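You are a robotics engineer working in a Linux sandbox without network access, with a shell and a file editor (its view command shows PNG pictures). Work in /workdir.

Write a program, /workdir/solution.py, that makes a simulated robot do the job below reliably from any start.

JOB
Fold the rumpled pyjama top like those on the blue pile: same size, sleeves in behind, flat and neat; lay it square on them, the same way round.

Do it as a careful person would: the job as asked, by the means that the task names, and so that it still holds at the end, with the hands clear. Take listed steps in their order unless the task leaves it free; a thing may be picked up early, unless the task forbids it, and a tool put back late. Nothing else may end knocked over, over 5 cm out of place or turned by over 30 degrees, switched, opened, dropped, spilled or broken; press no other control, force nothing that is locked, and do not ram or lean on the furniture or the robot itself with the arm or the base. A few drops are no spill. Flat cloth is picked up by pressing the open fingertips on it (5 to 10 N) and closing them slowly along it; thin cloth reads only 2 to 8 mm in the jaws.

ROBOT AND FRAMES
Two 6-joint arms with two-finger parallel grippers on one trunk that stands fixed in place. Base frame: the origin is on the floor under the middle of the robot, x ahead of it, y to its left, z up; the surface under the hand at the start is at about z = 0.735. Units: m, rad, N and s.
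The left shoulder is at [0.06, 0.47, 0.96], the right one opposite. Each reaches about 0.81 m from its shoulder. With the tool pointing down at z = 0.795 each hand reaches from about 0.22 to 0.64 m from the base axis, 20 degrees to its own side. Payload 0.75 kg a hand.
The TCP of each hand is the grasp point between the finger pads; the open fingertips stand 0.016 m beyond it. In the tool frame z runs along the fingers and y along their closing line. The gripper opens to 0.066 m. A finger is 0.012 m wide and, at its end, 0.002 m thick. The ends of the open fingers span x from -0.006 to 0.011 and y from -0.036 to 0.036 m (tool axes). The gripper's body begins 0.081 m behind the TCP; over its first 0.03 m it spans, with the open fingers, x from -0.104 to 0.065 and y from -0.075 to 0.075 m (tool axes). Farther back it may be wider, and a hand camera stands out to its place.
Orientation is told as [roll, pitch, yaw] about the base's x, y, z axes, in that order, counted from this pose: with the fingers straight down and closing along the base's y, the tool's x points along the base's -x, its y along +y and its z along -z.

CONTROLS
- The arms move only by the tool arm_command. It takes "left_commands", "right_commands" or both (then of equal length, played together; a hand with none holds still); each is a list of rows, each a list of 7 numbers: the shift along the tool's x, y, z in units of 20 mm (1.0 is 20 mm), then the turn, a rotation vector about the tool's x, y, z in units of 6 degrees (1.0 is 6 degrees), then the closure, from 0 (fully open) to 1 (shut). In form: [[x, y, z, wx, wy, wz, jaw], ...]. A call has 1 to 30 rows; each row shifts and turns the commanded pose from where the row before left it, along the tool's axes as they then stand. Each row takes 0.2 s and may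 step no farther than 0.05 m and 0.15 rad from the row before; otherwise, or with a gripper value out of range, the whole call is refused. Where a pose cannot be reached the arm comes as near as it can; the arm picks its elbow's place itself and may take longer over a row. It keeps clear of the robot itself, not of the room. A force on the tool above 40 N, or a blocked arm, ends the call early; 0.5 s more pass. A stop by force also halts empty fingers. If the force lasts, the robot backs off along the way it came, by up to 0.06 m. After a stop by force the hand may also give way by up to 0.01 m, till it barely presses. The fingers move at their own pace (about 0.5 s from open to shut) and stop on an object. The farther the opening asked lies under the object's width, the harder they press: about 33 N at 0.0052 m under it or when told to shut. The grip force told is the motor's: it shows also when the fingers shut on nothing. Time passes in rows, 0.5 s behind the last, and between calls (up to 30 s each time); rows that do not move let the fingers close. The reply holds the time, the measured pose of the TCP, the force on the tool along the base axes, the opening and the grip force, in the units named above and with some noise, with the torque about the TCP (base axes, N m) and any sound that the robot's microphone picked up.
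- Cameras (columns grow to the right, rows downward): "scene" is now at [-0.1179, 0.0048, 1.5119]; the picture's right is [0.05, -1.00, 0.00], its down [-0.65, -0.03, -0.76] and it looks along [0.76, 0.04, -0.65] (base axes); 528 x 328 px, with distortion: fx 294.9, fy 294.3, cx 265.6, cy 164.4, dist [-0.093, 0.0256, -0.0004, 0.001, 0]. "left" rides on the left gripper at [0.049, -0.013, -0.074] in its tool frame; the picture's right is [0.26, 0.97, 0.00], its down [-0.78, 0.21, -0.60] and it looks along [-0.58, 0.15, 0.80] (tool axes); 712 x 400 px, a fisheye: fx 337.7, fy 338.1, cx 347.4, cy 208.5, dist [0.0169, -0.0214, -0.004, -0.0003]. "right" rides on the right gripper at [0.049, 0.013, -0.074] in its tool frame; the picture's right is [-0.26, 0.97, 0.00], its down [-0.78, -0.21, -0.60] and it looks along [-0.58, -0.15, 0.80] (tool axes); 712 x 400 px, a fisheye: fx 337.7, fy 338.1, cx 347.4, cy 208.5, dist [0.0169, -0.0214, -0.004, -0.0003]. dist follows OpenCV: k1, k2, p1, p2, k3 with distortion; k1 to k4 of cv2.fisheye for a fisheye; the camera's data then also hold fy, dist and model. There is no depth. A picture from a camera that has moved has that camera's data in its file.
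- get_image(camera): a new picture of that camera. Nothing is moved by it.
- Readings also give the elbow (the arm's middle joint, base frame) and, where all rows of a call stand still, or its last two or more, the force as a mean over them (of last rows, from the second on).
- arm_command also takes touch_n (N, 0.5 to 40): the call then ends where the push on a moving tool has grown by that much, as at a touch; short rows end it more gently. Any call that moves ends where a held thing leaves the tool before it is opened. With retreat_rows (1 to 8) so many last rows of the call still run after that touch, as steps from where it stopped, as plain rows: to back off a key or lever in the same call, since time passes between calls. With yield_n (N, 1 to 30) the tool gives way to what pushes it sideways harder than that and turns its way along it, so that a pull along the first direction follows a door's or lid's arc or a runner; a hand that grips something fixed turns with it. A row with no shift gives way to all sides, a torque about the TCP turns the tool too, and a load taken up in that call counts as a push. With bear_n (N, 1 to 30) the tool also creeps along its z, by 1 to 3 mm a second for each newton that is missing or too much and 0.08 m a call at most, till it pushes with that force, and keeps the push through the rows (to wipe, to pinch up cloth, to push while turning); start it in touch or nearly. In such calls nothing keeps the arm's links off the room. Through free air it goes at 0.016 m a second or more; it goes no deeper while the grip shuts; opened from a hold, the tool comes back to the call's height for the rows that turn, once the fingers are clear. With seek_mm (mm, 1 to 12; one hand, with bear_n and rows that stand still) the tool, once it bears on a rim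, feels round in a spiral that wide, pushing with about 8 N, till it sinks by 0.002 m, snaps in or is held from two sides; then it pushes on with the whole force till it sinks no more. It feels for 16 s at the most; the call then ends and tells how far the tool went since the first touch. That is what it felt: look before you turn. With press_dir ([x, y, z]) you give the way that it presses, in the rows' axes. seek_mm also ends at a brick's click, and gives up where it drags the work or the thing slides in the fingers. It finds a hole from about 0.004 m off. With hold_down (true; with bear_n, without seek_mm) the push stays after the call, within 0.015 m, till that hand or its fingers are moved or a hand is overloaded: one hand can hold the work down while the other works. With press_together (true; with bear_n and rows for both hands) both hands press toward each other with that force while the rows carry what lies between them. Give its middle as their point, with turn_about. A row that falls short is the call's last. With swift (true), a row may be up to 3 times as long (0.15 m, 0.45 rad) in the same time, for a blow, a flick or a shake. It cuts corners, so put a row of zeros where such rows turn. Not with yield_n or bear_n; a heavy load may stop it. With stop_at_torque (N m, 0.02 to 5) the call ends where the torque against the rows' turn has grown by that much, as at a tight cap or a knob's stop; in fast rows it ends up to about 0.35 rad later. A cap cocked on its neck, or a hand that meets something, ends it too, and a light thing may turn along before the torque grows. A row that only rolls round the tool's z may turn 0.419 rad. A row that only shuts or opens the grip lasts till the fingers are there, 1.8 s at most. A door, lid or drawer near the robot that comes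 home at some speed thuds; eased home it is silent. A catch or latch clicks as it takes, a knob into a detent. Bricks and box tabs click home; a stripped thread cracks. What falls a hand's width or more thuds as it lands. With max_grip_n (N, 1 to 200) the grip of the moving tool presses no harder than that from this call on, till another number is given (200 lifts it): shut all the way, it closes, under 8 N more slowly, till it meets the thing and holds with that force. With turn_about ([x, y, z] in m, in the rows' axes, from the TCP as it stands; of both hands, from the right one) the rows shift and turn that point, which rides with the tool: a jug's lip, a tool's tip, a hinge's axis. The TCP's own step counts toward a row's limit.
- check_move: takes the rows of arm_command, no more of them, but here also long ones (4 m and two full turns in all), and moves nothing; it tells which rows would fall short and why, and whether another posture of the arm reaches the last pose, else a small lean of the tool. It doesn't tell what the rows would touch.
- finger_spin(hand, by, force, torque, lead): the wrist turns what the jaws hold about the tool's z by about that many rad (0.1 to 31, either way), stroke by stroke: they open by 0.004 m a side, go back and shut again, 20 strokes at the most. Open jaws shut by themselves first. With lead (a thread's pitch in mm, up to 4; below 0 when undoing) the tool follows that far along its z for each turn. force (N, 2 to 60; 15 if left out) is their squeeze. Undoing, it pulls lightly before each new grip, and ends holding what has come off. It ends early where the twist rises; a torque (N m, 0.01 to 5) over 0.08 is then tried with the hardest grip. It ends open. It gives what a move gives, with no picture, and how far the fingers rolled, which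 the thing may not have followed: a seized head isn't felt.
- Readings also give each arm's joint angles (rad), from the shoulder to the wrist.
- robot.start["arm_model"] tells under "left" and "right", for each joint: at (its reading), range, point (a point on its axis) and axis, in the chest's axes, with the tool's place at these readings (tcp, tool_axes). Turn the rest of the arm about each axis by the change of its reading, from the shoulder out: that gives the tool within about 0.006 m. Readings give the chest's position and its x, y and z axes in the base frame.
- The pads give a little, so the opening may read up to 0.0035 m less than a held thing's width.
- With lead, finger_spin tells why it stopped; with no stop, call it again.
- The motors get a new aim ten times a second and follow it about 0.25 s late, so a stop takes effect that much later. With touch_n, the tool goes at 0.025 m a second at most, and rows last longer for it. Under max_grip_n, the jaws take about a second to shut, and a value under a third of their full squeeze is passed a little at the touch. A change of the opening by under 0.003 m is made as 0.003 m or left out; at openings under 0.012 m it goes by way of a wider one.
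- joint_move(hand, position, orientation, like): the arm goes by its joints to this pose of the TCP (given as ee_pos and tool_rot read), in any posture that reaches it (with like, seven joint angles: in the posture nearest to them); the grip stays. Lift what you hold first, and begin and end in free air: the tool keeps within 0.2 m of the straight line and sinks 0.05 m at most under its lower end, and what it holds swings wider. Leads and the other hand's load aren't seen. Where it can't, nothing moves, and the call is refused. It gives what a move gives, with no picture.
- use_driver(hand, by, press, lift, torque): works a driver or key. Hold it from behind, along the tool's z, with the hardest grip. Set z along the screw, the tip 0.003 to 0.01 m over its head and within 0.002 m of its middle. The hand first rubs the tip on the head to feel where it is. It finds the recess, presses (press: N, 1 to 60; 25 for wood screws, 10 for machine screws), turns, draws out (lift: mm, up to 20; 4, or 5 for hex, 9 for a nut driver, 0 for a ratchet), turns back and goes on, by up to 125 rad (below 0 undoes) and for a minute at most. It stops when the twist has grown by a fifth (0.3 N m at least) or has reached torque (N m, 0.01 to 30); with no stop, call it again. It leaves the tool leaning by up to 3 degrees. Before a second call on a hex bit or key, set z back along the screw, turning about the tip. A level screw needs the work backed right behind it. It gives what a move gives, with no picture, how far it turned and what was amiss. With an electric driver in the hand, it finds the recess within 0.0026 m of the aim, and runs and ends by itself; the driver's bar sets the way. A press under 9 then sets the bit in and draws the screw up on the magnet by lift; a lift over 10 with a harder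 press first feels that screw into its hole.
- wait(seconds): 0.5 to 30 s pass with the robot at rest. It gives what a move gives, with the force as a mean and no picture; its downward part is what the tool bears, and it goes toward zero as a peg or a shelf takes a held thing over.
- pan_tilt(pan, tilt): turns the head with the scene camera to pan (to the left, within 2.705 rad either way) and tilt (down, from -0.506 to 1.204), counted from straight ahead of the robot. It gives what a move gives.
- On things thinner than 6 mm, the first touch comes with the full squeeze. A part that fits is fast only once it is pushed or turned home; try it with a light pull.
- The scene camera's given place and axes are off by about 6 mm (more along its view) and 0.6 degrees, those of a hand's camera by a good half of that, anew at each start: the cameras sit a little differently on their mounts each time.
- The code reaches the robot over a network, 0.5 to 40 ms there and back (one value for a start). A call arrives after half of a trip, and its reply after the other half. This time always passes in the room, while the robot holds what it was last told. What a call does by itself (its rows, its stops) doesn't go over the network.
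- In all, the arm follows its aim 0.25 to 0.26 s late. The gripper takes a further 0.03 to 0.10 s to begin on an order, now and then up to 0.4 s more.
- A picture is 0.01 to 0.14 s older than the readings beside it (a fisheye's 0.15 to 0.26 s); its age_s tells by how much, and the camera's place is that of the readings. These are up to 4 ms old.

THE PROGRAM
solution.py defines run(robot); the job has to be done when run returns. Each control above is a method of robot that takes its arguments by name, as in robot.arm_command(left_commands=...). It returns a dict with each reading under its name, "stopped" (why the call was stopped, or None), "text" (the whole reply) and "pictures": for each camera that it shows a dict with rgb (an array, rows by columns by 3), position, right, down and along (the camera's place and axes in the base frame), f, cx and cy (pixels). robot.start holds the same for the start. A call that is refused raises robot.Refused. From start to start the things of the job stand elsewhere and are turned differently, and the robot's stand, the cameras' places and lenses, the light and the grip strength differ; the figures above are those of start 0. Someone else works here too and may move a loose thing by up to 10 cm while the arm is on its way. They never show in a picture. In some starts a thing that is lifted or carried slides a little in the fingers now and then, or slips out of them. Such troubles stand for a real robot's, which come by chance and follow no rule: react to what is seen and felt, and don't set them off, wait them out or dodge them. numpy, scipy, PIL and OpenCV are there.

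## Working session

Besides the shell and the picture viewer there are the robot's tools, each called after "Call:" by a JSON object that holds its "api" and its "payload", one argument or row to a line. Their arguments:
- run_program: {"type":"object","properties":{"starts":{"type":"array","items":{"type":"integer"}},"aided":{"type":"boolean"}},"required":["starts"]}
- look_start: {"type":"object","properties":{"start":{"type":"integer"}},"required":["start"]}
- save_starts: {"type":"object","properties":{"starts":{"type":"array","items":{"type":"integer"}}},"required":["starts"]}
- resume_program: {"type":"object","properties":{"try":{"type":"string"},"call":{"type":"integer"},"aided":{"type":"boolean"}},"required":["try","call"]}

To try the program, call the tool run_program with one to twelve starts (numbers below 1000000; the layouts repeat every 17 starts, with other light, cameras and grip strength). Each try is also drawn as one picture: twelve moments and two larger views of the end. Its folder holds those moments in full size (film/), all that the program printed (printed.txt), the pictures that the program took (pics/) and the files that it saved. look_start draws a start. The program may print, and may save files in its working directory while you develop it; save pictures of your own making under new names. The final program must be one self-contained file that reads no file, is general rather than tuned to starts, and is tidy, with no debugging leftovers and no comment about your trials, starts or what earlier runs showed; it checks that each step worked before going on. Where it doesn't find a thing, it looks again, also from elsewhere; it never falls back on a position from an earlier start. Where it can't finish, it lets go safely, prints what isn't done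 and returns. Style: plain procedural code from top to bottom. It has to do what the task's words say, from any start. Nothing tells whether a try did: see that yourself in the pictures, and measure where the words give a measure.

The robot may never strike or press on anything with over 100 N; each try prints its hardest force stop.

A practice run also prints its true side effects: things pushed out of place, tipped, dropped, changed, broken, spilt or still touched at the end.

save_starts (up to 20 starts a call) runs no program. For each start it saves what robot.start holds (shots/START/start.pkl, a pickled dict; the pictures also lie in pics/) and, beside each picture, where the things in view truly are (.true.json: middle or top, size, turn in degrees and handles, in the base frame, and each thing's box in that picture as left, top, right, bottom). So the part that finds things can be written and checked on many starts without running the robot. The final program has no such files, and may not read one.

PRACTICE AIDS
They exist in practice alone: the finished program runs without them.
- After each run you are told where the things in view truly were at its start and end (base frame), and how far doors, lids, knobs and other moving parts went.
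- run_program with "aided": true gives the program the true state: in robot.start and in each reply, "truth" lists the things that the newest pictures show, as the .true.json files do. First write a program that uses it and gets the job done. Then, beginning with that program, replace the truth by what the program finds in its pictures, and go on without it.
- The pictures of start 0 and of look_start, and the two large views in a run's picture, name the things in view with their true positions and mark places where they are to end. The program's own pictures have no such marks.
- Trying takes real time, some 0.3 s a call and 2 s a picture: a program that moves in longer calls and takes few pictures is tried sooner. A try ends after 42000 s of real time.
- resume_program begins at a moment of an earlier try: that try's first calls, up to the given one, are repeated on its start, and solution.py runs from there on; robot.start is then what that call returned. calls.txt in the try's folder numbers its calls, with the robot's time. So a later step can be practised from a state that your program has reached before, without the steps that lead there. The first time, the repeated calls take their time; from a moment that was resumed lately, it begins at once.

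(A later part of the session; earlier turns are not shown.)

Call:
{"api": "run_program", "payload": {
  "starts": [0,1,2,3,4,5],
  "aided": true
}}

```text
start 0: the program ran to its end; ended at 42 s after 27 calls; force stops 0; side effects: pj top is still touched; picture: runs/009_start0/film.png
truly, at the start (base frame, m): rumpled pyjama top middle [0.494, 0.036, 0.757], its own corners (two of the hem, then the upper outer ends) [[0.439, 0.031, 0.738], [0.5, 0.04, 0.737], [0.504, -0.034, 0.736], [0.492, 0.159, 0.737]], the middle of its top edge [0.549, 0.053, 0.737], 22% lying open; folded pyjama top middle [0.391, 0.321, 0.766], turned -93.0 degrees; folded pyjama top middle [0.401, 0.321, 0.745], turned -95.0 degrees; slatted drainer middle [0.32, -0.355, 0.744], turned 0.0 degrees
truly, at the end (base frame, m): rumpled pyjama top middle [0.523, 0.007, 1.075], its own corners (two of the hem, then the upper outer ends) [[0.442, 0.022, 0.941], [0.528, -0.034, 1.053], [0.529, -0.065, 1.031], [0.527, 0.017, 0.896]], the middle of its top edge [0.552, -0.015, 1.031], 14% lying open; slatted drainer middle [0.32, -0.355, 0.744], turned 0.0 degrees; pink soap middle [0.32, -0.47, 0.747], turned 0.0 degrees; soap dish middle [0.32, -0.595, 0.75], turned 0.0 degrees
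.] F[10. -2.  6.] w65.9 | r [ 0.35  -0.145  0.857] e[0. 5. 7.] F[0. 0. 4.] w65.9 
[0, 0, 0.05] h0 [1s] t=3.2 | r [ 0.347 -0.151  0.886] e[ -3.  -1. -14.] F[-0.  1. -7.] w65.9 
[0, 0, -0.05] h0 [1s] t=4.2 | r [ 0.35  -0.148  0.857] e[-0.  2.  7.] F[0. 2. 5.] w65.9 
[0.05, 0, 0] h0 [1s] t=5.1 | r [ 0.397 -0.15   0.853] e[-3. -0.  3.] F[-10.  -9.   1.] w65.9 
[-0.05, 0, 0] h0 [1s] t=6.0 | r [ 0.349 -0.152  0.839] e[ -1.  -2. -11.] F[10. 10. -4.] w65.9 
[0, 0, 0.05] h1 [1s] t=7.2 | r [ 0.347 -0.153  0.887] e[ -3.  -3. -13.] F[-0. -0. -7.] w65.9 
[0, 0, -0.05] h1 [1s] t=8.3 | r [ 0.35  -0.149  0.857] e[-0.  1.  7.] F[2. 1. 4.] w65.9 
[0.05, 0, 0] h1 [1s] t=9.4 | r [ 0.397 -0.15   0.852] e[-3. -1.  2.] F[-10.  -8.   0.] w65.9 
[-0.05, 0, 0] h1 [1s] t=10.6 | r [ 0.349 -0.151  0.84 ] e[ -1.  -1. -10.] F[10. 10. -3.] w65.9 
[0, 0, 0.05] h3 [1s] t=12.1 | r [ 0.347 -0.153  0.886] e[ -3.  -3. -14.] F[ 1.  0. -7.] w65.9 
[0, 0, -0.05] h3 [1s] t=13.7 | r [ 0.35  -0.148  0.858] e[1. 2. 8.] F[2. 1. 5.] w65.9 
[0.05, 0, 0] h3 [1s] t=15.2 | r [ 0.399 -0.15   0.854] e[-1. -0.  5.] F[-10. -10.   1.] w65.9 
[-0.05, 0, 0] h3 [1s] t=16.8 | r [ 0.349 -0.152  0.84 ] e[ -1.  -2. -10.] F[10. 10. -4.] w65.9 
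 [1s] t=18.1 | r [ 0.343 -0.148  0.773] e[3. 3. 8.] F[ 1. -0.  5.] w65.9 
bear [1s] t=19.4 | r [ 0.342 -0.147  0.762] e[ 2.  3. -3.] F[1. 1. 4.] w65.9 
bear [1s] t=20.8 | r [ 0.343 -0.147  0.755] e[  3.   3. -10.] F[-4. -6. 17.] w65.9 
bear [1s] t=22.7 | r [ 0.338 -0.143  0.753] e[ -2.   7. -12.] F[-6.  1.  8.] w0.0 
up [1s] t=23.8 | r [ 0.335 -0.153  0.784] e[ -2. -11. -20.] F[ 0. -2. -7.] w0.0 
stay [1s] t=24.9 | r [ 0.336 -0.153  0.784] e[ -2. -10. -19.] F[-1. -2. -7.] w0.0 
wait t=27.4 | l [0.25  0.45  1.049] e[ 0. -0. -1.] F[10. -2.  5.] w65.9 | r [ 0.336 -0.153  0.784] e[ -2. -10. -19.] F[-1. -1. -6.] w0.0 
   T [[0.439, 0.031, 0.738], [0.5, 0.04, 0.737], [0.504, -0.034, 0.736], [0.492, 0.159, 0.737]] [0.549, 0.053, 0.737] 0.22 0.8
 [1s] t=29.2 | r [ 0.304 -0.302  0.941] e[ 4. -2. -9.] F[ 9.  7. -1.] w65.9 
 [2s] t=32.3 | l [0.491 0.041 0.873] e[-3.  5.  3.] F[-11.  12.   2.] w65.9 
 [12s] t=33.5 | l [0.495 0.036 0.785] e[ 1. -0. 10.] F[-4.  3.  5.] w65.9 
 [150s] t=39.0 | l [0.494 0.036 0.782] e[ 0. -0.  7.] F[-10.  10.   4.] w6.1 
 [68s] t=41.9 | l [0.497 0.033 1.176] e[  3.  -3. -24.] F[-1. -0. -9.] w4.5 
   T [[0.442, 0.021, 0.941], [0.528, -0.034, 1.053], [0.529, -0.066, 1.032], [0.527, 0.015, 0.896]] [0.553, -0.015, 1.032] 0.14 1.188
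total 254.19330286979675 02:14:17

start 1: the program ran to its end; ended at 39 s after 27 calls; force stops 0; side effects: pj top is still touched; picture: runs/009_start1/film.png
truly, at the start (base frame, m): rumpled pyjama top middle [0.464, 0.088, 0.757], its own corners (two of the hem, then the upper outer ends) [[0.418, 0.057, 0.738], [0.467, 0.095, 0.737], [0.507, 0.032, 0.736], [0.402, 0.195, 0.737]], the middle of its top edge [0.504, 0.13, 0.737], 22% lying open; slatted drainer middle [0.32, -0.355, 0.744], turned 0.0 degrees; folded pyjama top middle [0.54, 0.405, 0.766], turned -94.0 degrees; folded pyjama top middle [0.55, 0.404, 0.745], turned -97.0 degrees; pink soap middle [0.32, -0.47, 0.747], turned 0.0 degrees
truly, at the end (base frame, m): rumpled pyjama top middle [0.49, 0.06, 1.08], its own corners (two of the hem, then the upper outer ends) [[0.5, 0.003, 0.964], [0.518, 0.036, 1.08], [0.518, -0.004, 1.058], [0.479, 0.048, 0.882]], the middle of its top edge [0.516, 0.063, 1.028], 12% lying open; slatted drainer middle [0.32, -0.355, 0.744], turned 0.0 degrees; pink soap middle [0.32, -0.47, 0.747], turned 0.0 degrees; soap dish middle [0.32, -0.595, 0.75], turned 0.0 degrees
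049] e[ 3. -1. -1.] F[ 9. -1.  5.] w66.1 | r [ 0.35  -0.146  0.858] e[0. 4. 9.] F[1. 3. 4.] w66.1 
[0, 0, 0.05] h0 [1s] t=3.3 | r [ 0.347 -0.151  0.886] e[ -3.  -1. -14.] F[-0.  1. -6.] w66.1 
[0, 0, -0.05] h0 [1s] t=4.2 | r [ 0.351 -0.147  0.858] e[1. 3. 8.] F[1. 1. 5.] w66.1 
[0.05, 0, 0] h0 [1s] t=5.2 | r [ 0.398 -0.15   0.853] e[-2. -0.  3.] F[-10.  -9.   0.] w66.1 
[-0.05, 0, 0] h0 [1s] t=6.1 | r [ 0.352 -0.151  0.84 ] e[  2.  -1. -10.] F[10. 11. -3.] w66.1 
[0, 0, 0.05] h1 [1s] t=7.2 | r [ 0.349 -0.153  0.886] e[ -1.  -3. -14.] F[ 0. -0. -8.] w66.1 
[0, 0, -0.05] h1 [1s] t=8.4 | r [ 0.352 -0.148  0.857] e[2. 2. 7.] F[2. 2. 5.] w66.1 
[0.05, 0, 0] h1 [1s] t=9.5 | r [ 0.398 -0.15   0.853] e[-1. -0.  3.] F[-12. -10.   1.] w66.1 
[-0.05, 0, 0] h1 [1s] t=10.7 | r [ 0.35  -0.151  0.84 ] e[  0.  -1. -10.] F[11. 10. -3.] w66.1 
[0, 0, 0.05] h3 [1s] t=12.2 | r [ 0.348 -0.153  0.887] e[ -2.  -3. -13.] F[ 0. -1. -8.] w66.1 
[0, 0, -0.05] h3 [1s] t=13.7 | r [ 0.351 -0.148  0.857] e[1. 2. 7.] F[1. 0. 5.] w66.1 
[0.05, 0, 0] h3 [1s] t=15.2 | r [ 0.399 -0.15   0.853] e[-1. -0.  3.] F[-12.  -9.  -0.] w66.1 
[-0.05, 0, 0] h3 [1s] t=16.8 | r [ 0.35  -0.152  0.84 ] e[ -0.  -2. -10.] F[11. 10. -3.] w66.1 
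 [1s] t=18.1 | r [ 0.344 -0.147  0.773] e[4. 3. 8.] F[1. 2. 4.] w66.1 
bear [1s] t=19.5 | r [ 0.343 -0.146  0.76 ] e[ 3.  4. -5.] F[2. 2. 6.] w66.1 
bear [1s] t=20.8 | r [ 0.343 -0.146  0.753] e[  3.   4. -12.] F[-3. -4. 18.] w65.8 
bear [2s] t=23.7 | r [ 0.335 -0.138  0.753] e[ -5.  12. -12.] F[-6.  6. 11.] w0.0 
up [1s] t=24.7 | r [ 0.335 -0.154  0.78 ] e[  1. -16. -23.] F[-1. -0. -7.] w0.0 
stay [1s] t=25.8 | r [ 0.336 -0.154  0.78 ] e[  1. -16. -22.] F[ 0. -2. -8.] w0.0 
wait t=28.3 | l [0.251 0.45  1.05 ] e[ 1.  0. -0.] F[ 9. -1.  5.] w66.1 | r [ 0.336 -0.154  0.78 ] e[  1. -16. -22.] F[ 0. -1. -9.] w0.0 
   T [[0.418, 0.057, 0.738], [0.467, 0.095, 0.737], [0.507, 0.032, 0.736], [0.402, 0.195, 0.737]] [0.504, 0.13, 0.737] 0.22 0.8
 [1s] t=30.1 | r [ 0.308 -0.304  0.94 ] e[  8.  -4. -10.] F[ 9.  6. -1.] w66.1 
 [2s] t=33.0 | l [0.462 0.093 0.872] e[-2.  5.  2.] F[-9.  9.  1.] w66.1 
 [12s] t=34.2 | l [0.467 0.085 0.785] e[ 3. -3. 10.] F[ 4. -3.  5.] w66.1 
 [52s] t=36.1 | l [0.467 0.086 0.783] e[ 3. -2.  8.] F[ 2. -2.  4.] w5.9 
 [66s] t=38.9 | l [0.466 0.086 1.18 ] e[  2.  -2. -19.] F[ 0. -1. -9.] w5.9 
   T [[0.5, 0.003, 0.964], [0.518, 0.036, 1.08], [0.519, -0.004, 1.058], [0.478, 0.048, 0.882]] [0.516, 0.063, 1.028] 0.12 1.207
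total 155.35799193382263 02:12:38

start 2: the program ran to its end; ended at 39 s after 27 calls; force stops 0; side effects: pj top is still touched; picture: runs/009_start2/film.png
truly, at the start (base frame, m): rumpled pyjama top middle [0.485, 0.059, 0.757], its own corners (two of the hem, then the upper outer ends) [[0.438, 0.03, 0.738], [0.488, 0.065, 0.737], [0.525, 0.002, 0.736], [0.427, 0.168, 0.737]], the middle of its top edge [0.526, 0.1, 0.737], 22% lying open; slatted drainer middle [0.32, -0.355, 0.744], turned 0.0 degrees; folded pyjama top middle [0.451, 0.435, 0.766], turned -120.0 degrees; pink soap middle [0.32, -0.47, 0.747], turned 0.0 degrees; folded pyjama top middle [0.459, 0.438, 0.745], turned -123.0 degrees
truly, at the end (base frame, m): rumpled pyjama top middle [0.516, 0.022, 1.088], its own corners (two of the hem, then the upper outer ends) [[0.489, -0.05, 0.976], [0.536, -0.022, 1.09], [0.542, -0.051, 1.064], [0.525, 0.014, 0.904]], the middle of its top edge [0.552, 0.008, 1.064], 13% lying open; slatted drainer middle [0.32, -0.355, 0.744], turned 0.0 degrees; pink soap middle [0.32, -0.47, 0.747], turned 0.0 degrees; soap dish middle [0.32, -0.595, 0.75], turned 0.0 degrees
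.05 ] e[ 4. -3. -0.] F[ 9. -2.  3.] w66.0 | r [ 0.351 -0.147  0.86 ] e[ 1.  3. 10.] F[0. 1. 5.] w66.0 
[0, 0, 0.05] h0 [1s] t=3.1 | r [ 0.348 -0.152  0.887] e[ -2.  -2. -13.] F[-1.  1. -8.] w66.0 
[0, 0, -0.05] h0 [1s] t=4.0 | r [ 0.353 -0.148  0.859] e[3. 2. 9.] F[0. 2. 5.] w66.0 
[0.05, 0, 0] h0 [1s] t=5.0 | r [ 0.4   -0.15   0.855] e[0. 0. 5.] F[-10. -10.   0.] w66.0 
[-0.05, 0, 0] h0 [1s] t=5.9 | r [ 0.353 -0.152  0.84 ] e[  3.  -2. -10.] F[10. 11. -4.] w66.0 
[0, 0, 0.05] h1 [1s] t=7.0 | r [ 0.348 -0.153  0.886] e[ -2.  -3. -14.] F[-0. -0. -8.] w66.0 
[0, 0, -0.05] h1 [1s] t=8.1 | r [ 0.352 -0.147  0.857] e[3. 3. 7.] F[2. 1. 5.] w66.0 
[0.05, 0, 0] h1 [1s] t=9.3 | r [ 0.399 -0.151  0.853] e[-1. -1.  3.] F[-10. -10.   1.] w66.0 
[-0.05, 0, 0] h1 [1s] t=10.4 | r [ 0.35  -0.152  0.842] e[-0. -2. -8.] F[11. 11. -4.] w66.0 
[0, 0, 0.05] h3 [1s] t=11.9 | r [ 0.348 -0.154  0.888] e[ -2.  -4. -12.] F[ 0.  1. -8.] w66.0 
[0, 0, -0.05] h3 [1s] t=13.4 | r [ 0.352 -0.148  0.858] e[2. 3. 8.] F[2. 1. 5.] w66.0 
[0.05, 0, 0] h3 [1s] t=15.0 | r [ 0.4   -0.148  0.855] e[-0.  2.  5.] F[-10. -10.   1.] w66.0 
[-0.05, 0, 0] h3 [1s] t=16.5 | r [ 0.35  -0.152  0.841] e[-0. -2. -9.] F[10. 11. -4.] w66.0 
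 [1s] t=17.8 | r [ 0.344 -0.146  0.773] e[4. 4. 8.] F[2. 1. 4.] w66.0 
bear [1s] t=19.2 | r [ 0.343 -0.145  0.76 ] e[ 3.  5. -5.] F[ 0. -1.  4.] w66.0 
bear [1s] t=20.5 | r [ 0.343 -0.145  0.754] e[  3.   5. -11.] F[-2. -4. 18.] w65.7 
bear [2s] t=23.4 | r [ 0.336 -0.138  0.753] e[ -4.  12. -12.] F[-8.  1. 13.] w0.0 
up [1s] t=24.4 | r [ 0.335 -0.152  0.78 ] e[ -1. -14. -23.] F[-1. -2. -8.] w0.0 
stay [1s] t=25.5 | r [ 0.335 -0.153  0.78 ] e[ -1. -14. -23.] F[ 1. -1. -8.] w0.0 
wait t=28.0 | l [0.253 0.449 1.049] e[ 3. -1. -1.] F[ 9. -2.  5.] w66.0 | r [ 0.335 -0.153  0.78 ] e[ -1. -14. -23.] F[-0. -2. -9.] w0.0 
   T [[0.438, 0.03, 0.738], [0.488, 0.065, 0.737], [0.525, 0.002, 0.736], [0.427, 0.168, 0.737]] [0.526, 0.1, 0.737] 0.22 0.8
 [1s] t=29.8 | r [ 0.307 -0.302  0.937] e[  7.  -2. -13.] F[ 9.  7. -2.] w66.0 
 [2s] t=32.9 | l [0.48  0.064 0.872] e[-5.  5.  2.] F[-9.  8.  2.] w66.0 
 [17s] t=34.2 | l [0.486 0.058 0.784] e[ 1. -1.  9.] F[-0. -0.  6.] w66.0 
 [55s] t=36.2 | l [0.486 0.057 0.782] e[ 1. -2.  7.] F[-3.  2.  3.] w7.5 
 [78s] t=38.9 | l [0.49  0.055 1.177] e[  5.  -4. -23.] F[ 0. -2. -7.] w7.5 
   T [[0.489, -0.051, 0.976], [0.536, -0.022, 1.09], [0.542, -0.052, 1.064], [0.525, 0.013, 0.904]] [0.552, 0.008, 1.064] 0.13 1.201
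total 174.23675894737244 02:12:57

start 3: the program ran to its end; ended at 39 s after 27 calls; force stops 0; side effects: pj top is still touched; picture: runs/009_start3/film.png
truly, at the start (base frame, m): rumpled pyjama top middle [0.435, 0.043, 0.757], its own corners (two of the hem, then the upper outer ends) [[0.379, 0.04, 0.738], [0.441, 0.047, 0.737], [0.442, -0.027, 0.736], [0.436, 0.166, 0.737]], the middle of its top edge [0.49, 0.059, 0.737], 22% lying open; slatted drainer middle [0.32, -0.355, 0.744], turned 0.0 degrees; folded pyjama top middle [0.432, 0.344, 0.766], turned -86.0 degrees; folded pyjama top middle [0.444, 0.35, 0.745], turned -89.0 degrees
truly, at the end (base frame, m): rumpled pyjama top middle [0.478, 0.025, 1.073], its own corners (two of the hem, then the upper outer ends) [[0.395, 0.019, 0.948], [0.489, -0.007, 1.032], [0.509, -0.046, 1.023], [0.489, 0.039, 0.899]], the middle of its top edge [0.501, 0.011, 1.019], 14% lying open; slatted drainer middle [0.32, -0.355, 0.744], turned 0.0 degrees; pink soap middle [0.32, -0.47, 0.747], turned 0.0 degrees; soap dish middle [0.32, -0.595, 0.75], turned 0.0 degrees
48 1.05 ] e[ 2. -2. -0.] F[ 9. -3.  3.] w66.0 | r [ 0.352 -0.145  0.858] e[2. 5. 8.] F[2. 3. 6.] w66.0 
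[0, 0, 0.05] h0 [1s] t=3.3 | r [ 0.348 -0.15   0.888] e[ -2.  -0. -12.] F[-1. -3. -7.] w66.0 
[0, 0, -0.05] h0 [1s] t=4.2 | r [ 0.351 -0.146  0.863] e[ 1.  4. 13.] F[3. 3. 5.] w66.0 
[0.05, 0, 0] h0 [1s] t=5.2 | r [ 0.396 -0.147  0.856] e[-4.  3.  6.] F[-12. -10.  -0.] w66.0 
[-0.05, 0, 0] h0 [1s] t=6.1 | r [ 0.351 -0.149  0.843] e[ 1.  1. -7.] F[10. 10. -2.] w66.0 
[0, 0, 0.05] h1 [1s] t=7.2 | r [ 0.348 -0.151  0.89 ] e[ -2.  -1. -10.] F[-2. -2. -8.] w66.0 
[0, 0, -0.05] h1 [1s] t=8.4 | r [ 0.354 -0.145  0.858] e[4. 5. 8.] F[3. 3. 5.] w66.0 
[0.05, 0, 0] h1 [1s] t=9.5 | r [ 0.4   -0.15   0.854] e[-0. -0.  5.] F[-11. -11.  -1.] w66.0 
[-0.05, 0, 0] h1 [1s] t=10.7 | r [ 0.352 -0.152  0.842] e[ 2. -2. -8.] F[10. 11. -3.] w66.0 
[0, 0, 0.05] h3 [1s] t=12.2 | r [ 0.347 -0.154  0.889] e[ -3.  -4. -11.] F[-1. -2. -8.] w66.0 
[0, 0, -0.05] h3 [1s] t=13.8 | r [ 0.354 -0.146  0.857] e[4. 4. 7.] F[2. 3. 5.] w66.0 
[0.05, 0, 0] h3 [1s] t=15.3 | r [ 0.399 -0.15   0.853] e[-1.  0.  3.] F[-11.  -9.  -0.] w66.0 
[-0.05, 0, 0] h3 [1s] t=16.8 | r [ 0.35  -0.149  0.842] e[ 0.  1. -8.] F[11. 11. -2.] w66.0 
 [1s] t=18.2 | r [ 0.344 -0.147  0.772] e[4. 3. 7.] F[4. 3. 5.] w66.0 
bear [1s] t=19.5 | r [ 0.344 -0.147  0.759] e[ 4.  3. -6.] F[2. 1. 3.] w66.0 
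bear [1s] t=20.9 | r [ 0.344 -0.147  0.751] e[  4.   3. -14.] F[-1. -3. 14.] w66.0 
bear [2s] t=22.8 | r [ 0.343 -0.146  0.751] e[  3.   4. -14.] F[-6. -7.  8.] w0.0 
up [1s] t=23.7 | r [ 0.337 -0.154  0.781] e[ -6.  -8. -20.] F[-2. -2. -6.] w0.0 
stay [1s] t=24.9 | r [ 0.336 -0.154  0.781] e[ -6.  -8. -20.] F[-1. -2. -7.] w0.0 
wait t=27.4 | l [0.252 0.448 1.05 ] e[ 2. -2. -0.] F[ 9. -2.  3.] w66.0 | r [ 0.336 -0.154  0.781] e[ -6.  -8. -20.] F[-2. -2. -7.] w0.0 
   T [[0.379, 0.04, 0.738], [0.441, 0.047, 0.737], [0.442, -0.027, 0.736], [0.436, 0.166, 0.737]] [0.49, 0.059, 0.737] 0.22 0.8
 [1s] t=29.3 | r [ 0.304 -0.3    0.938] e[  4.   0. -12.] F[ 9.  6. -1.] w65.6 
 [2s] t=32.6 | l [0.434 0.048 0.874] e[-1.  5.  4.] F[-7.  9.  2.] w66.0 
 [13s] t=33.8 | l [0.436 0.042 0.782] e[ 1. -0.  7.] F[ 1. -0.  5.] w66.0 
 [61s] t=35.9 | l [0.434 0.042 0.78 ] e[-1. -1.  5.] F[-5.  4.  4.] w4.4 
 [78s] t=38.7 | l [0.44 0.04 1.18] e[  5.  -3. -20.] F[ 1. -3. -7.] w4.4 
   T [[0.395, 0.019, 0.948], [0.489, -0.007, 1.032], [0.509, -0.046, 1.023], [0.489, 0.039, 0.899]] [0.502, 0.011, 1.019] 0.14 1.194
total 176.04665613174438 02:12:59

start 4: the program ran to its end; ended at 38 s after 27 calls; force stops 0; side effects: pj top is still touched; picture: runs/009_start4/film.png
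truly, at the start (base frame, m): rumpled pyjama top middle [0.501, 0.026, 0.757], its own corners (two of the hem, then the upper outer ends) [[0.445, 0.025, 0.738], [0.507, 0.03, 0.737], [0.506, -0.044, 0.736], [0.506, 0.149, 0.737]], the middle of its top edge [0.557, 0.04, 0.737], 22% lying open; slatted drainer middle [0.37, -0.305, 0.744], turned 0.0 degrees; folded pyjama top middle [0.461, 0.381, 0.766], turned -104.0 degrees; folded pyjama top middle [0.471, 0.38, 0.745], turned -107.0 degrees; pink soap middle [0.37, -0.42, 0.747], turned 0.0 degrees
truly, at the end (base frame, m): rumpled pyjama top middle [0.531, -0.002, 1.079], its own corners (two of the hem, then the upper outer ends) [[0.455, -0.009, 0.94], [0.534, -0.039, 1.058], [0.546, -0.07, 1.043], [0.54, 0.006, 0.9]], the middle of its top edge [0.554, -0.014, 1.036], 14% lying open; slatted drainer middle [0.37, -0.305, 0.744], turned 0.0 degrees; pink soap middle [0.37, -0.42, 0.747], turned 0.0 degrees; soap dish middle [0.37, -0.545, 0.75], turned 0.0 degrees; soap lid middle [0.37, -0.67, 0.759], turned 0.0 degrees
5 ] e[ 3. -1.  0.] F[ 9. -1.  3.] w66.0 | r [ 0.348 -0.149  0.845] e[-3.  1. -5.] F[10. 12. -3.] w66.0 
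[0, 0, 0.05] h0 [1s] t=3.1 | r [ 0.345 -0.153  0.887] e[ -5.  -3. -13.] F[-2. -1. -9.] w66.0 
[0, 0, -0.05] h0 [1s] t=4.0 | r [ 0.352 -0.147  0.86 ] e[ 2.  3. 10.] F[3. 3. 5.] w66.0 
[0.05, 0, 0] h0 [1s] t=4.9 | r [ 0.399 -0.149  0.854] e[-1.  1.  4.] F[-11. -11.  -1.] w66.0 
[-0.05, 0, 0] h0 [1s] t=5.9 | r [ 0.351 -0.15   0.841] e[ 1.  0. -9.] F[13. 12. -2.] w66.0 
[0, 0, 0.05] h1 [1s] t=7.0 | r [ 0.348 -0.152  0.887] e[ -2.  -2. -13.] F[-1. -2. -9.] w66.0 
[0, 0, -0.05] h1 [1s] t=8.1 | r [ 0.353 -0.147  0.859] e[3. 3. 9.] F[2. 3. 6.] w66.0 
[0.05, 0, 0] h1 [1s] t=9.2 | r [ 0.397 -0.149  0.854] e[-3.  1.  4.] F[-12. -11.  -0.] w66.0 
[-0.05, 0, 0] h1 [1s] t=10.4 | r [ 0.349 -0.15   0.841] e[-1.  0. -9.] F[12. 11. -4.] w66.0 
[0, 0, 0.05] h3 [1s] t=11.9 | r [ 0.345 -0.153  0.886] e[ -5.  -3. -14.] F[-1. -0. -8.] w66.0 
[0, 0, -0.05] h3 [1s] t=13.4 | r [ 0.351 -0.147  0.858] e[1. 3. 9.] F[2. 3. 6.] w66.0 
[0.05, 0, 0] h3 [1s] t=15.0 | r [ 0.399 -0.15   0.854] e[-1.  0.  4.] F[-12. -11.   0.] w66.0 
[-0.05, 0, 0] h3 [1s] t=16.5 | r [ 0.35  -0.151  0.843] e[-0. -1. -7.] F[12. 12. -2.] w66.0 
 [1s] t=17.8 | r [ 0.344 -0.145  0.776] e[ 4.  5. 11.] F[4. 3. 5.] w66.0 
bear [1s] t=19.1 | r [ 0.344 -0.145  0.764] e[ 4.  5. -1.] F[3. 3. 5.] w66.0 
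bear [1s] t=20.5 | r [ 0.343 -0.145  0.751] e[  3.   5. -14.] F[3. 2. 5.] w66.0 
bear [1s] t=22.4 | r [ 0.352 -0.152  0.751] e[ 12.  -3. -14.] F[ 6. -6. 11.] w0.0 
up [1s] t=23.3 | r [ 0.336 -0.152  0.778] e[-17.   0. -23.] F[-3. -1. -8.] w0.0 
stay [1s] t=24.4 | r [ 0.335 -0.153  0.778] e[-17.  -0. -22.] F[-3. -2. -8.] w0.0 
wait t=27.0 | l [0.252 0.45  1.05 ] e[3. 0. 0.] F[10. -2.  4.] w66.0 | r [ 0.335 -0.153  0.778] e[-17.  -0. -22.] F[ -2.  -2. -10.] w0.0 
   T [[0.445, 0.025, 0.738], [0.507, 0.03, 0.737], [0.506, -0.044, 0.736], [0.506, 0.149, 0.737]] [0.557, 0.04, 0.737] 0.22 0.8
 [1s] t=28.8 | r [ 0.296 -0.292  0.939] e[ -4.   8. -11.] F[10.  8. -1.] w66.0 
 [2s] t=32.1 | l [0.498 0.03  0.872] e[-3.  4.  2.] F[-10.  12.   3.] w66.0 
 [12s] t=33.2 | l [0.501 0.025 0.785] e[ 0. -1. 10.] F[ 3. -4.  5.] w66.0 
 [58s] t=35.3 | l [0.502 0.026 0.782] e[1. 0. 7.] F[-6.  8.  4.] w4.2 
 [85s] t=38.1 | l [0.503 0.023 1.174] e[  2.  -3. -26.] F[-0. -2. -6.] w4.0 
   T [[0.454, -0.009, 0.94], [0.534, -0.039, 1.058], [0.546, -0.07, 1.043], [0.54, 0.006, 0.9]] [0.554, -0.014, 1.036] 0.14 1.202
total 178.95819425582886 02:13:02

start 5: the program ran to its end; ended at 38 s after 27 calls; force stops 0; side effects: pj top is still touched; picture: runs/009_start5/film.png
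truly, at the start (base frame, m): rumpled pyjama top middle [0.477, 0.055, 0.757], its own corners (two of the hem, then the upper outer ends) [[0.44, 0.014, 0.738], [0.478, 0.062, 0.737], [0.531, 0.012, 0.736], [0.39, 0.143, 0.737]], the middle of its top edge [0.505, 0.106, 0.737], 22% lying open; folded pyjama top middle [0.475, 0.272, 0.766], turned -67.0 degrees; folded pyjama top middle [0.482, 0.28, 0.745], turned -70.0 degrees; slatted drainer middle [0.32, -0.355, 0.744], turned 0.0 degrees
truly, at the end (base frame, m): rumpled pyjama top middle [0.504, 0.027, 1.093], its own corners (two of the hem, then the upper outer ends) [[0.501, -0.044, 0.965], [0.543, -0.005, 1.094], [0.556, -0.037, 1.067], [0.493, 0.016, 0.917]], the middle of its top edge [0.54, 0.02, 1.066], 12% lying open; slatted drainer middle [0.32, -0.355, 0.744], turned 0.0 degrees; pink soap middle [0.32, -0.47, 0.747], turned 0.0 degrees; soap dish middle [0.32, -0.595, 0.75], turned 0.0 degrees
1.049] e[ 2. -1. -1.] F[10. -3.  4.] w66.0 | r [ 0.349 -0.146  0.856] e[-1.  4.  6.] F[3. 4. 3.] w66.0 
[0, 0, 0.05] h0 [1s] t=3.4 | r [ 0.347 -0.151  0.887] e[ -3.  -1. -13.] F[-2. -1. -8.] w66.0 
[0, 0, -0.05] h0 [1s] t=4.3 | r [ 0.351 -0.147  0.861] e[ 1.  3. 11.] F[2. 3. 5.] w66.0 
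[0.05, 0, 0] h0 [1s] t=5.2 | r [ 0.397 -0.149  0.853] e[-3.  1.  3.] F[-11. -10.  -1.] w66.0 
[-0.05, 0, 0] h0 [1s] t=6.1 | r [ 0.351 -0.15   0.842] e[ 1.  0. -8.] F[10. 11. -3.] w66.0 
[0, 0, 0.05] h1 [1s] t=7.2 | r [ 0.349 -0.151  0.887] e[ -1.  -1. -13.] F[-2. -1. -9.] w66.0 
[0, 0, -0.05] h1 [1s] t=8.3 | r [ 0.352 -0.147  0.856] e[2. 3. 6.] F[2. 3. 6.] w66.0 
[0.05, 0, 0] h1 [1s] t=9.4 | r [ 0.398 -0.148  0.853] e[-2.  2.  3.] F[-12. -10.  -0.] w66.0 
[-0.05, 0, 0] h1 [1s] t=10.6 | r [ 0.349 -0.152  0.842] e[-1. -2. -8.] F[11. 10. -3.] w66.0 
[0, 0, 0.05] h3 [1s] t=12.1 | r [ 0.348 -0.153  0.888] e[ -2.  -3. -12.] F[-1. -3. -8.] w66.0 
[0, 0, -0.05] h3 [1s] t=13.6 | r [ 0.351 -0.148  0.858] e[1. 3. 8.] F[2. 3. 5.] w66.0 
[0.05, 0, 0] h3 [1s] t=15.1 | r [ 0.396 -0.148  0.854] e[-4.  3.  4.] F[-11. -11.  -0.] w66.0 
[-0.05, 0, 0] h3 [1s] t=16.6 | r [ 0.349 -0.15   0.84 ] e[ -1.  -0. -10.] F[10. 10. -2.] w66.0 
 [1s] t=17.9 | r [ 0.343 -0.149  0.77 ] e[3. 1. 5.] F[3. 2. 5.] w66.0 
bear [1s] t=19.2 | r [ 0.343 -0.148  0.758] e[ 3.  2. -7.] F[4. 2. 4.] w66.0 
bear [1s] t=20.5 | r [ 0.343 -0.148  0.75 ] e[  3.   2. -15.] F[-3. -3. 14.] w66.0 
bear [2s] t=22.4 | r [ 0.35  -0.154  0.749] e[ 10.  -4. -16.] F[ 4. -6.  9.] w0.0 
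up [1s] t=23.4 | r [ 0.337 -0.156  0.779] e[-13.  -2. -20.] F[-2. -4. -6.] w0.0 
stay [1s] t=24.5 | r [ 0.337 -0.156  0.779] e[-14.  -2. -20.] F[-2. -3. -8.] w0.0 
wait t=27.0 | l [0.252 0.449 1.049] e[ 2. -1. -1.] F[ 8. -2.  3.] w66.0 | r [ 0.337 -0.156  0.779] e[-14.  -2. -20.] F[-2. -3. -8.] w0.0 
   T [[0.44, 0.014, 0.738], [0.478, 0.062, 0.737], [0.531, 0.012, 0.736], [0.39, 0.143, 0.737]] [0.505, 0.106, 0.737] 0.22 0.8
 [1s] t=28.7 | r [ 0.297 -0.293  0.94 ] e[-3.  7. -9.] F[ 8.  7. -0.] w65.6 
 [2s] t=31.8 | l [0.476 0.058 0.873] e[-1.  3.  3.] F[-9.  9.  2.] w66.0 
 [15s] t=33.0 | l [0.479 0.052 0.786] e[ 2. -3. 11.] F[ 4. -2.  5.] w66.0 
 [64s] t=35.2 | l [0.478 0.052 0.784] e[ 1. -3.  9.] F[ 2. -1.  3.] w7.0 
 [73s] t=37.9 | l [0.48  0.052 1.178] e[  3.  -3. -21.] F[-0. -1. -8.] w7.0 
   T [[0.5, -0.044, 0.965], [0.543, -0.005, 1.094], [0.556, -0.038, 1.067], [0.493, 0.016, 0.917]] [0.54, 0.019, 1.066] 0.12 1.206
total 174.48955631256104 02:12:57
```

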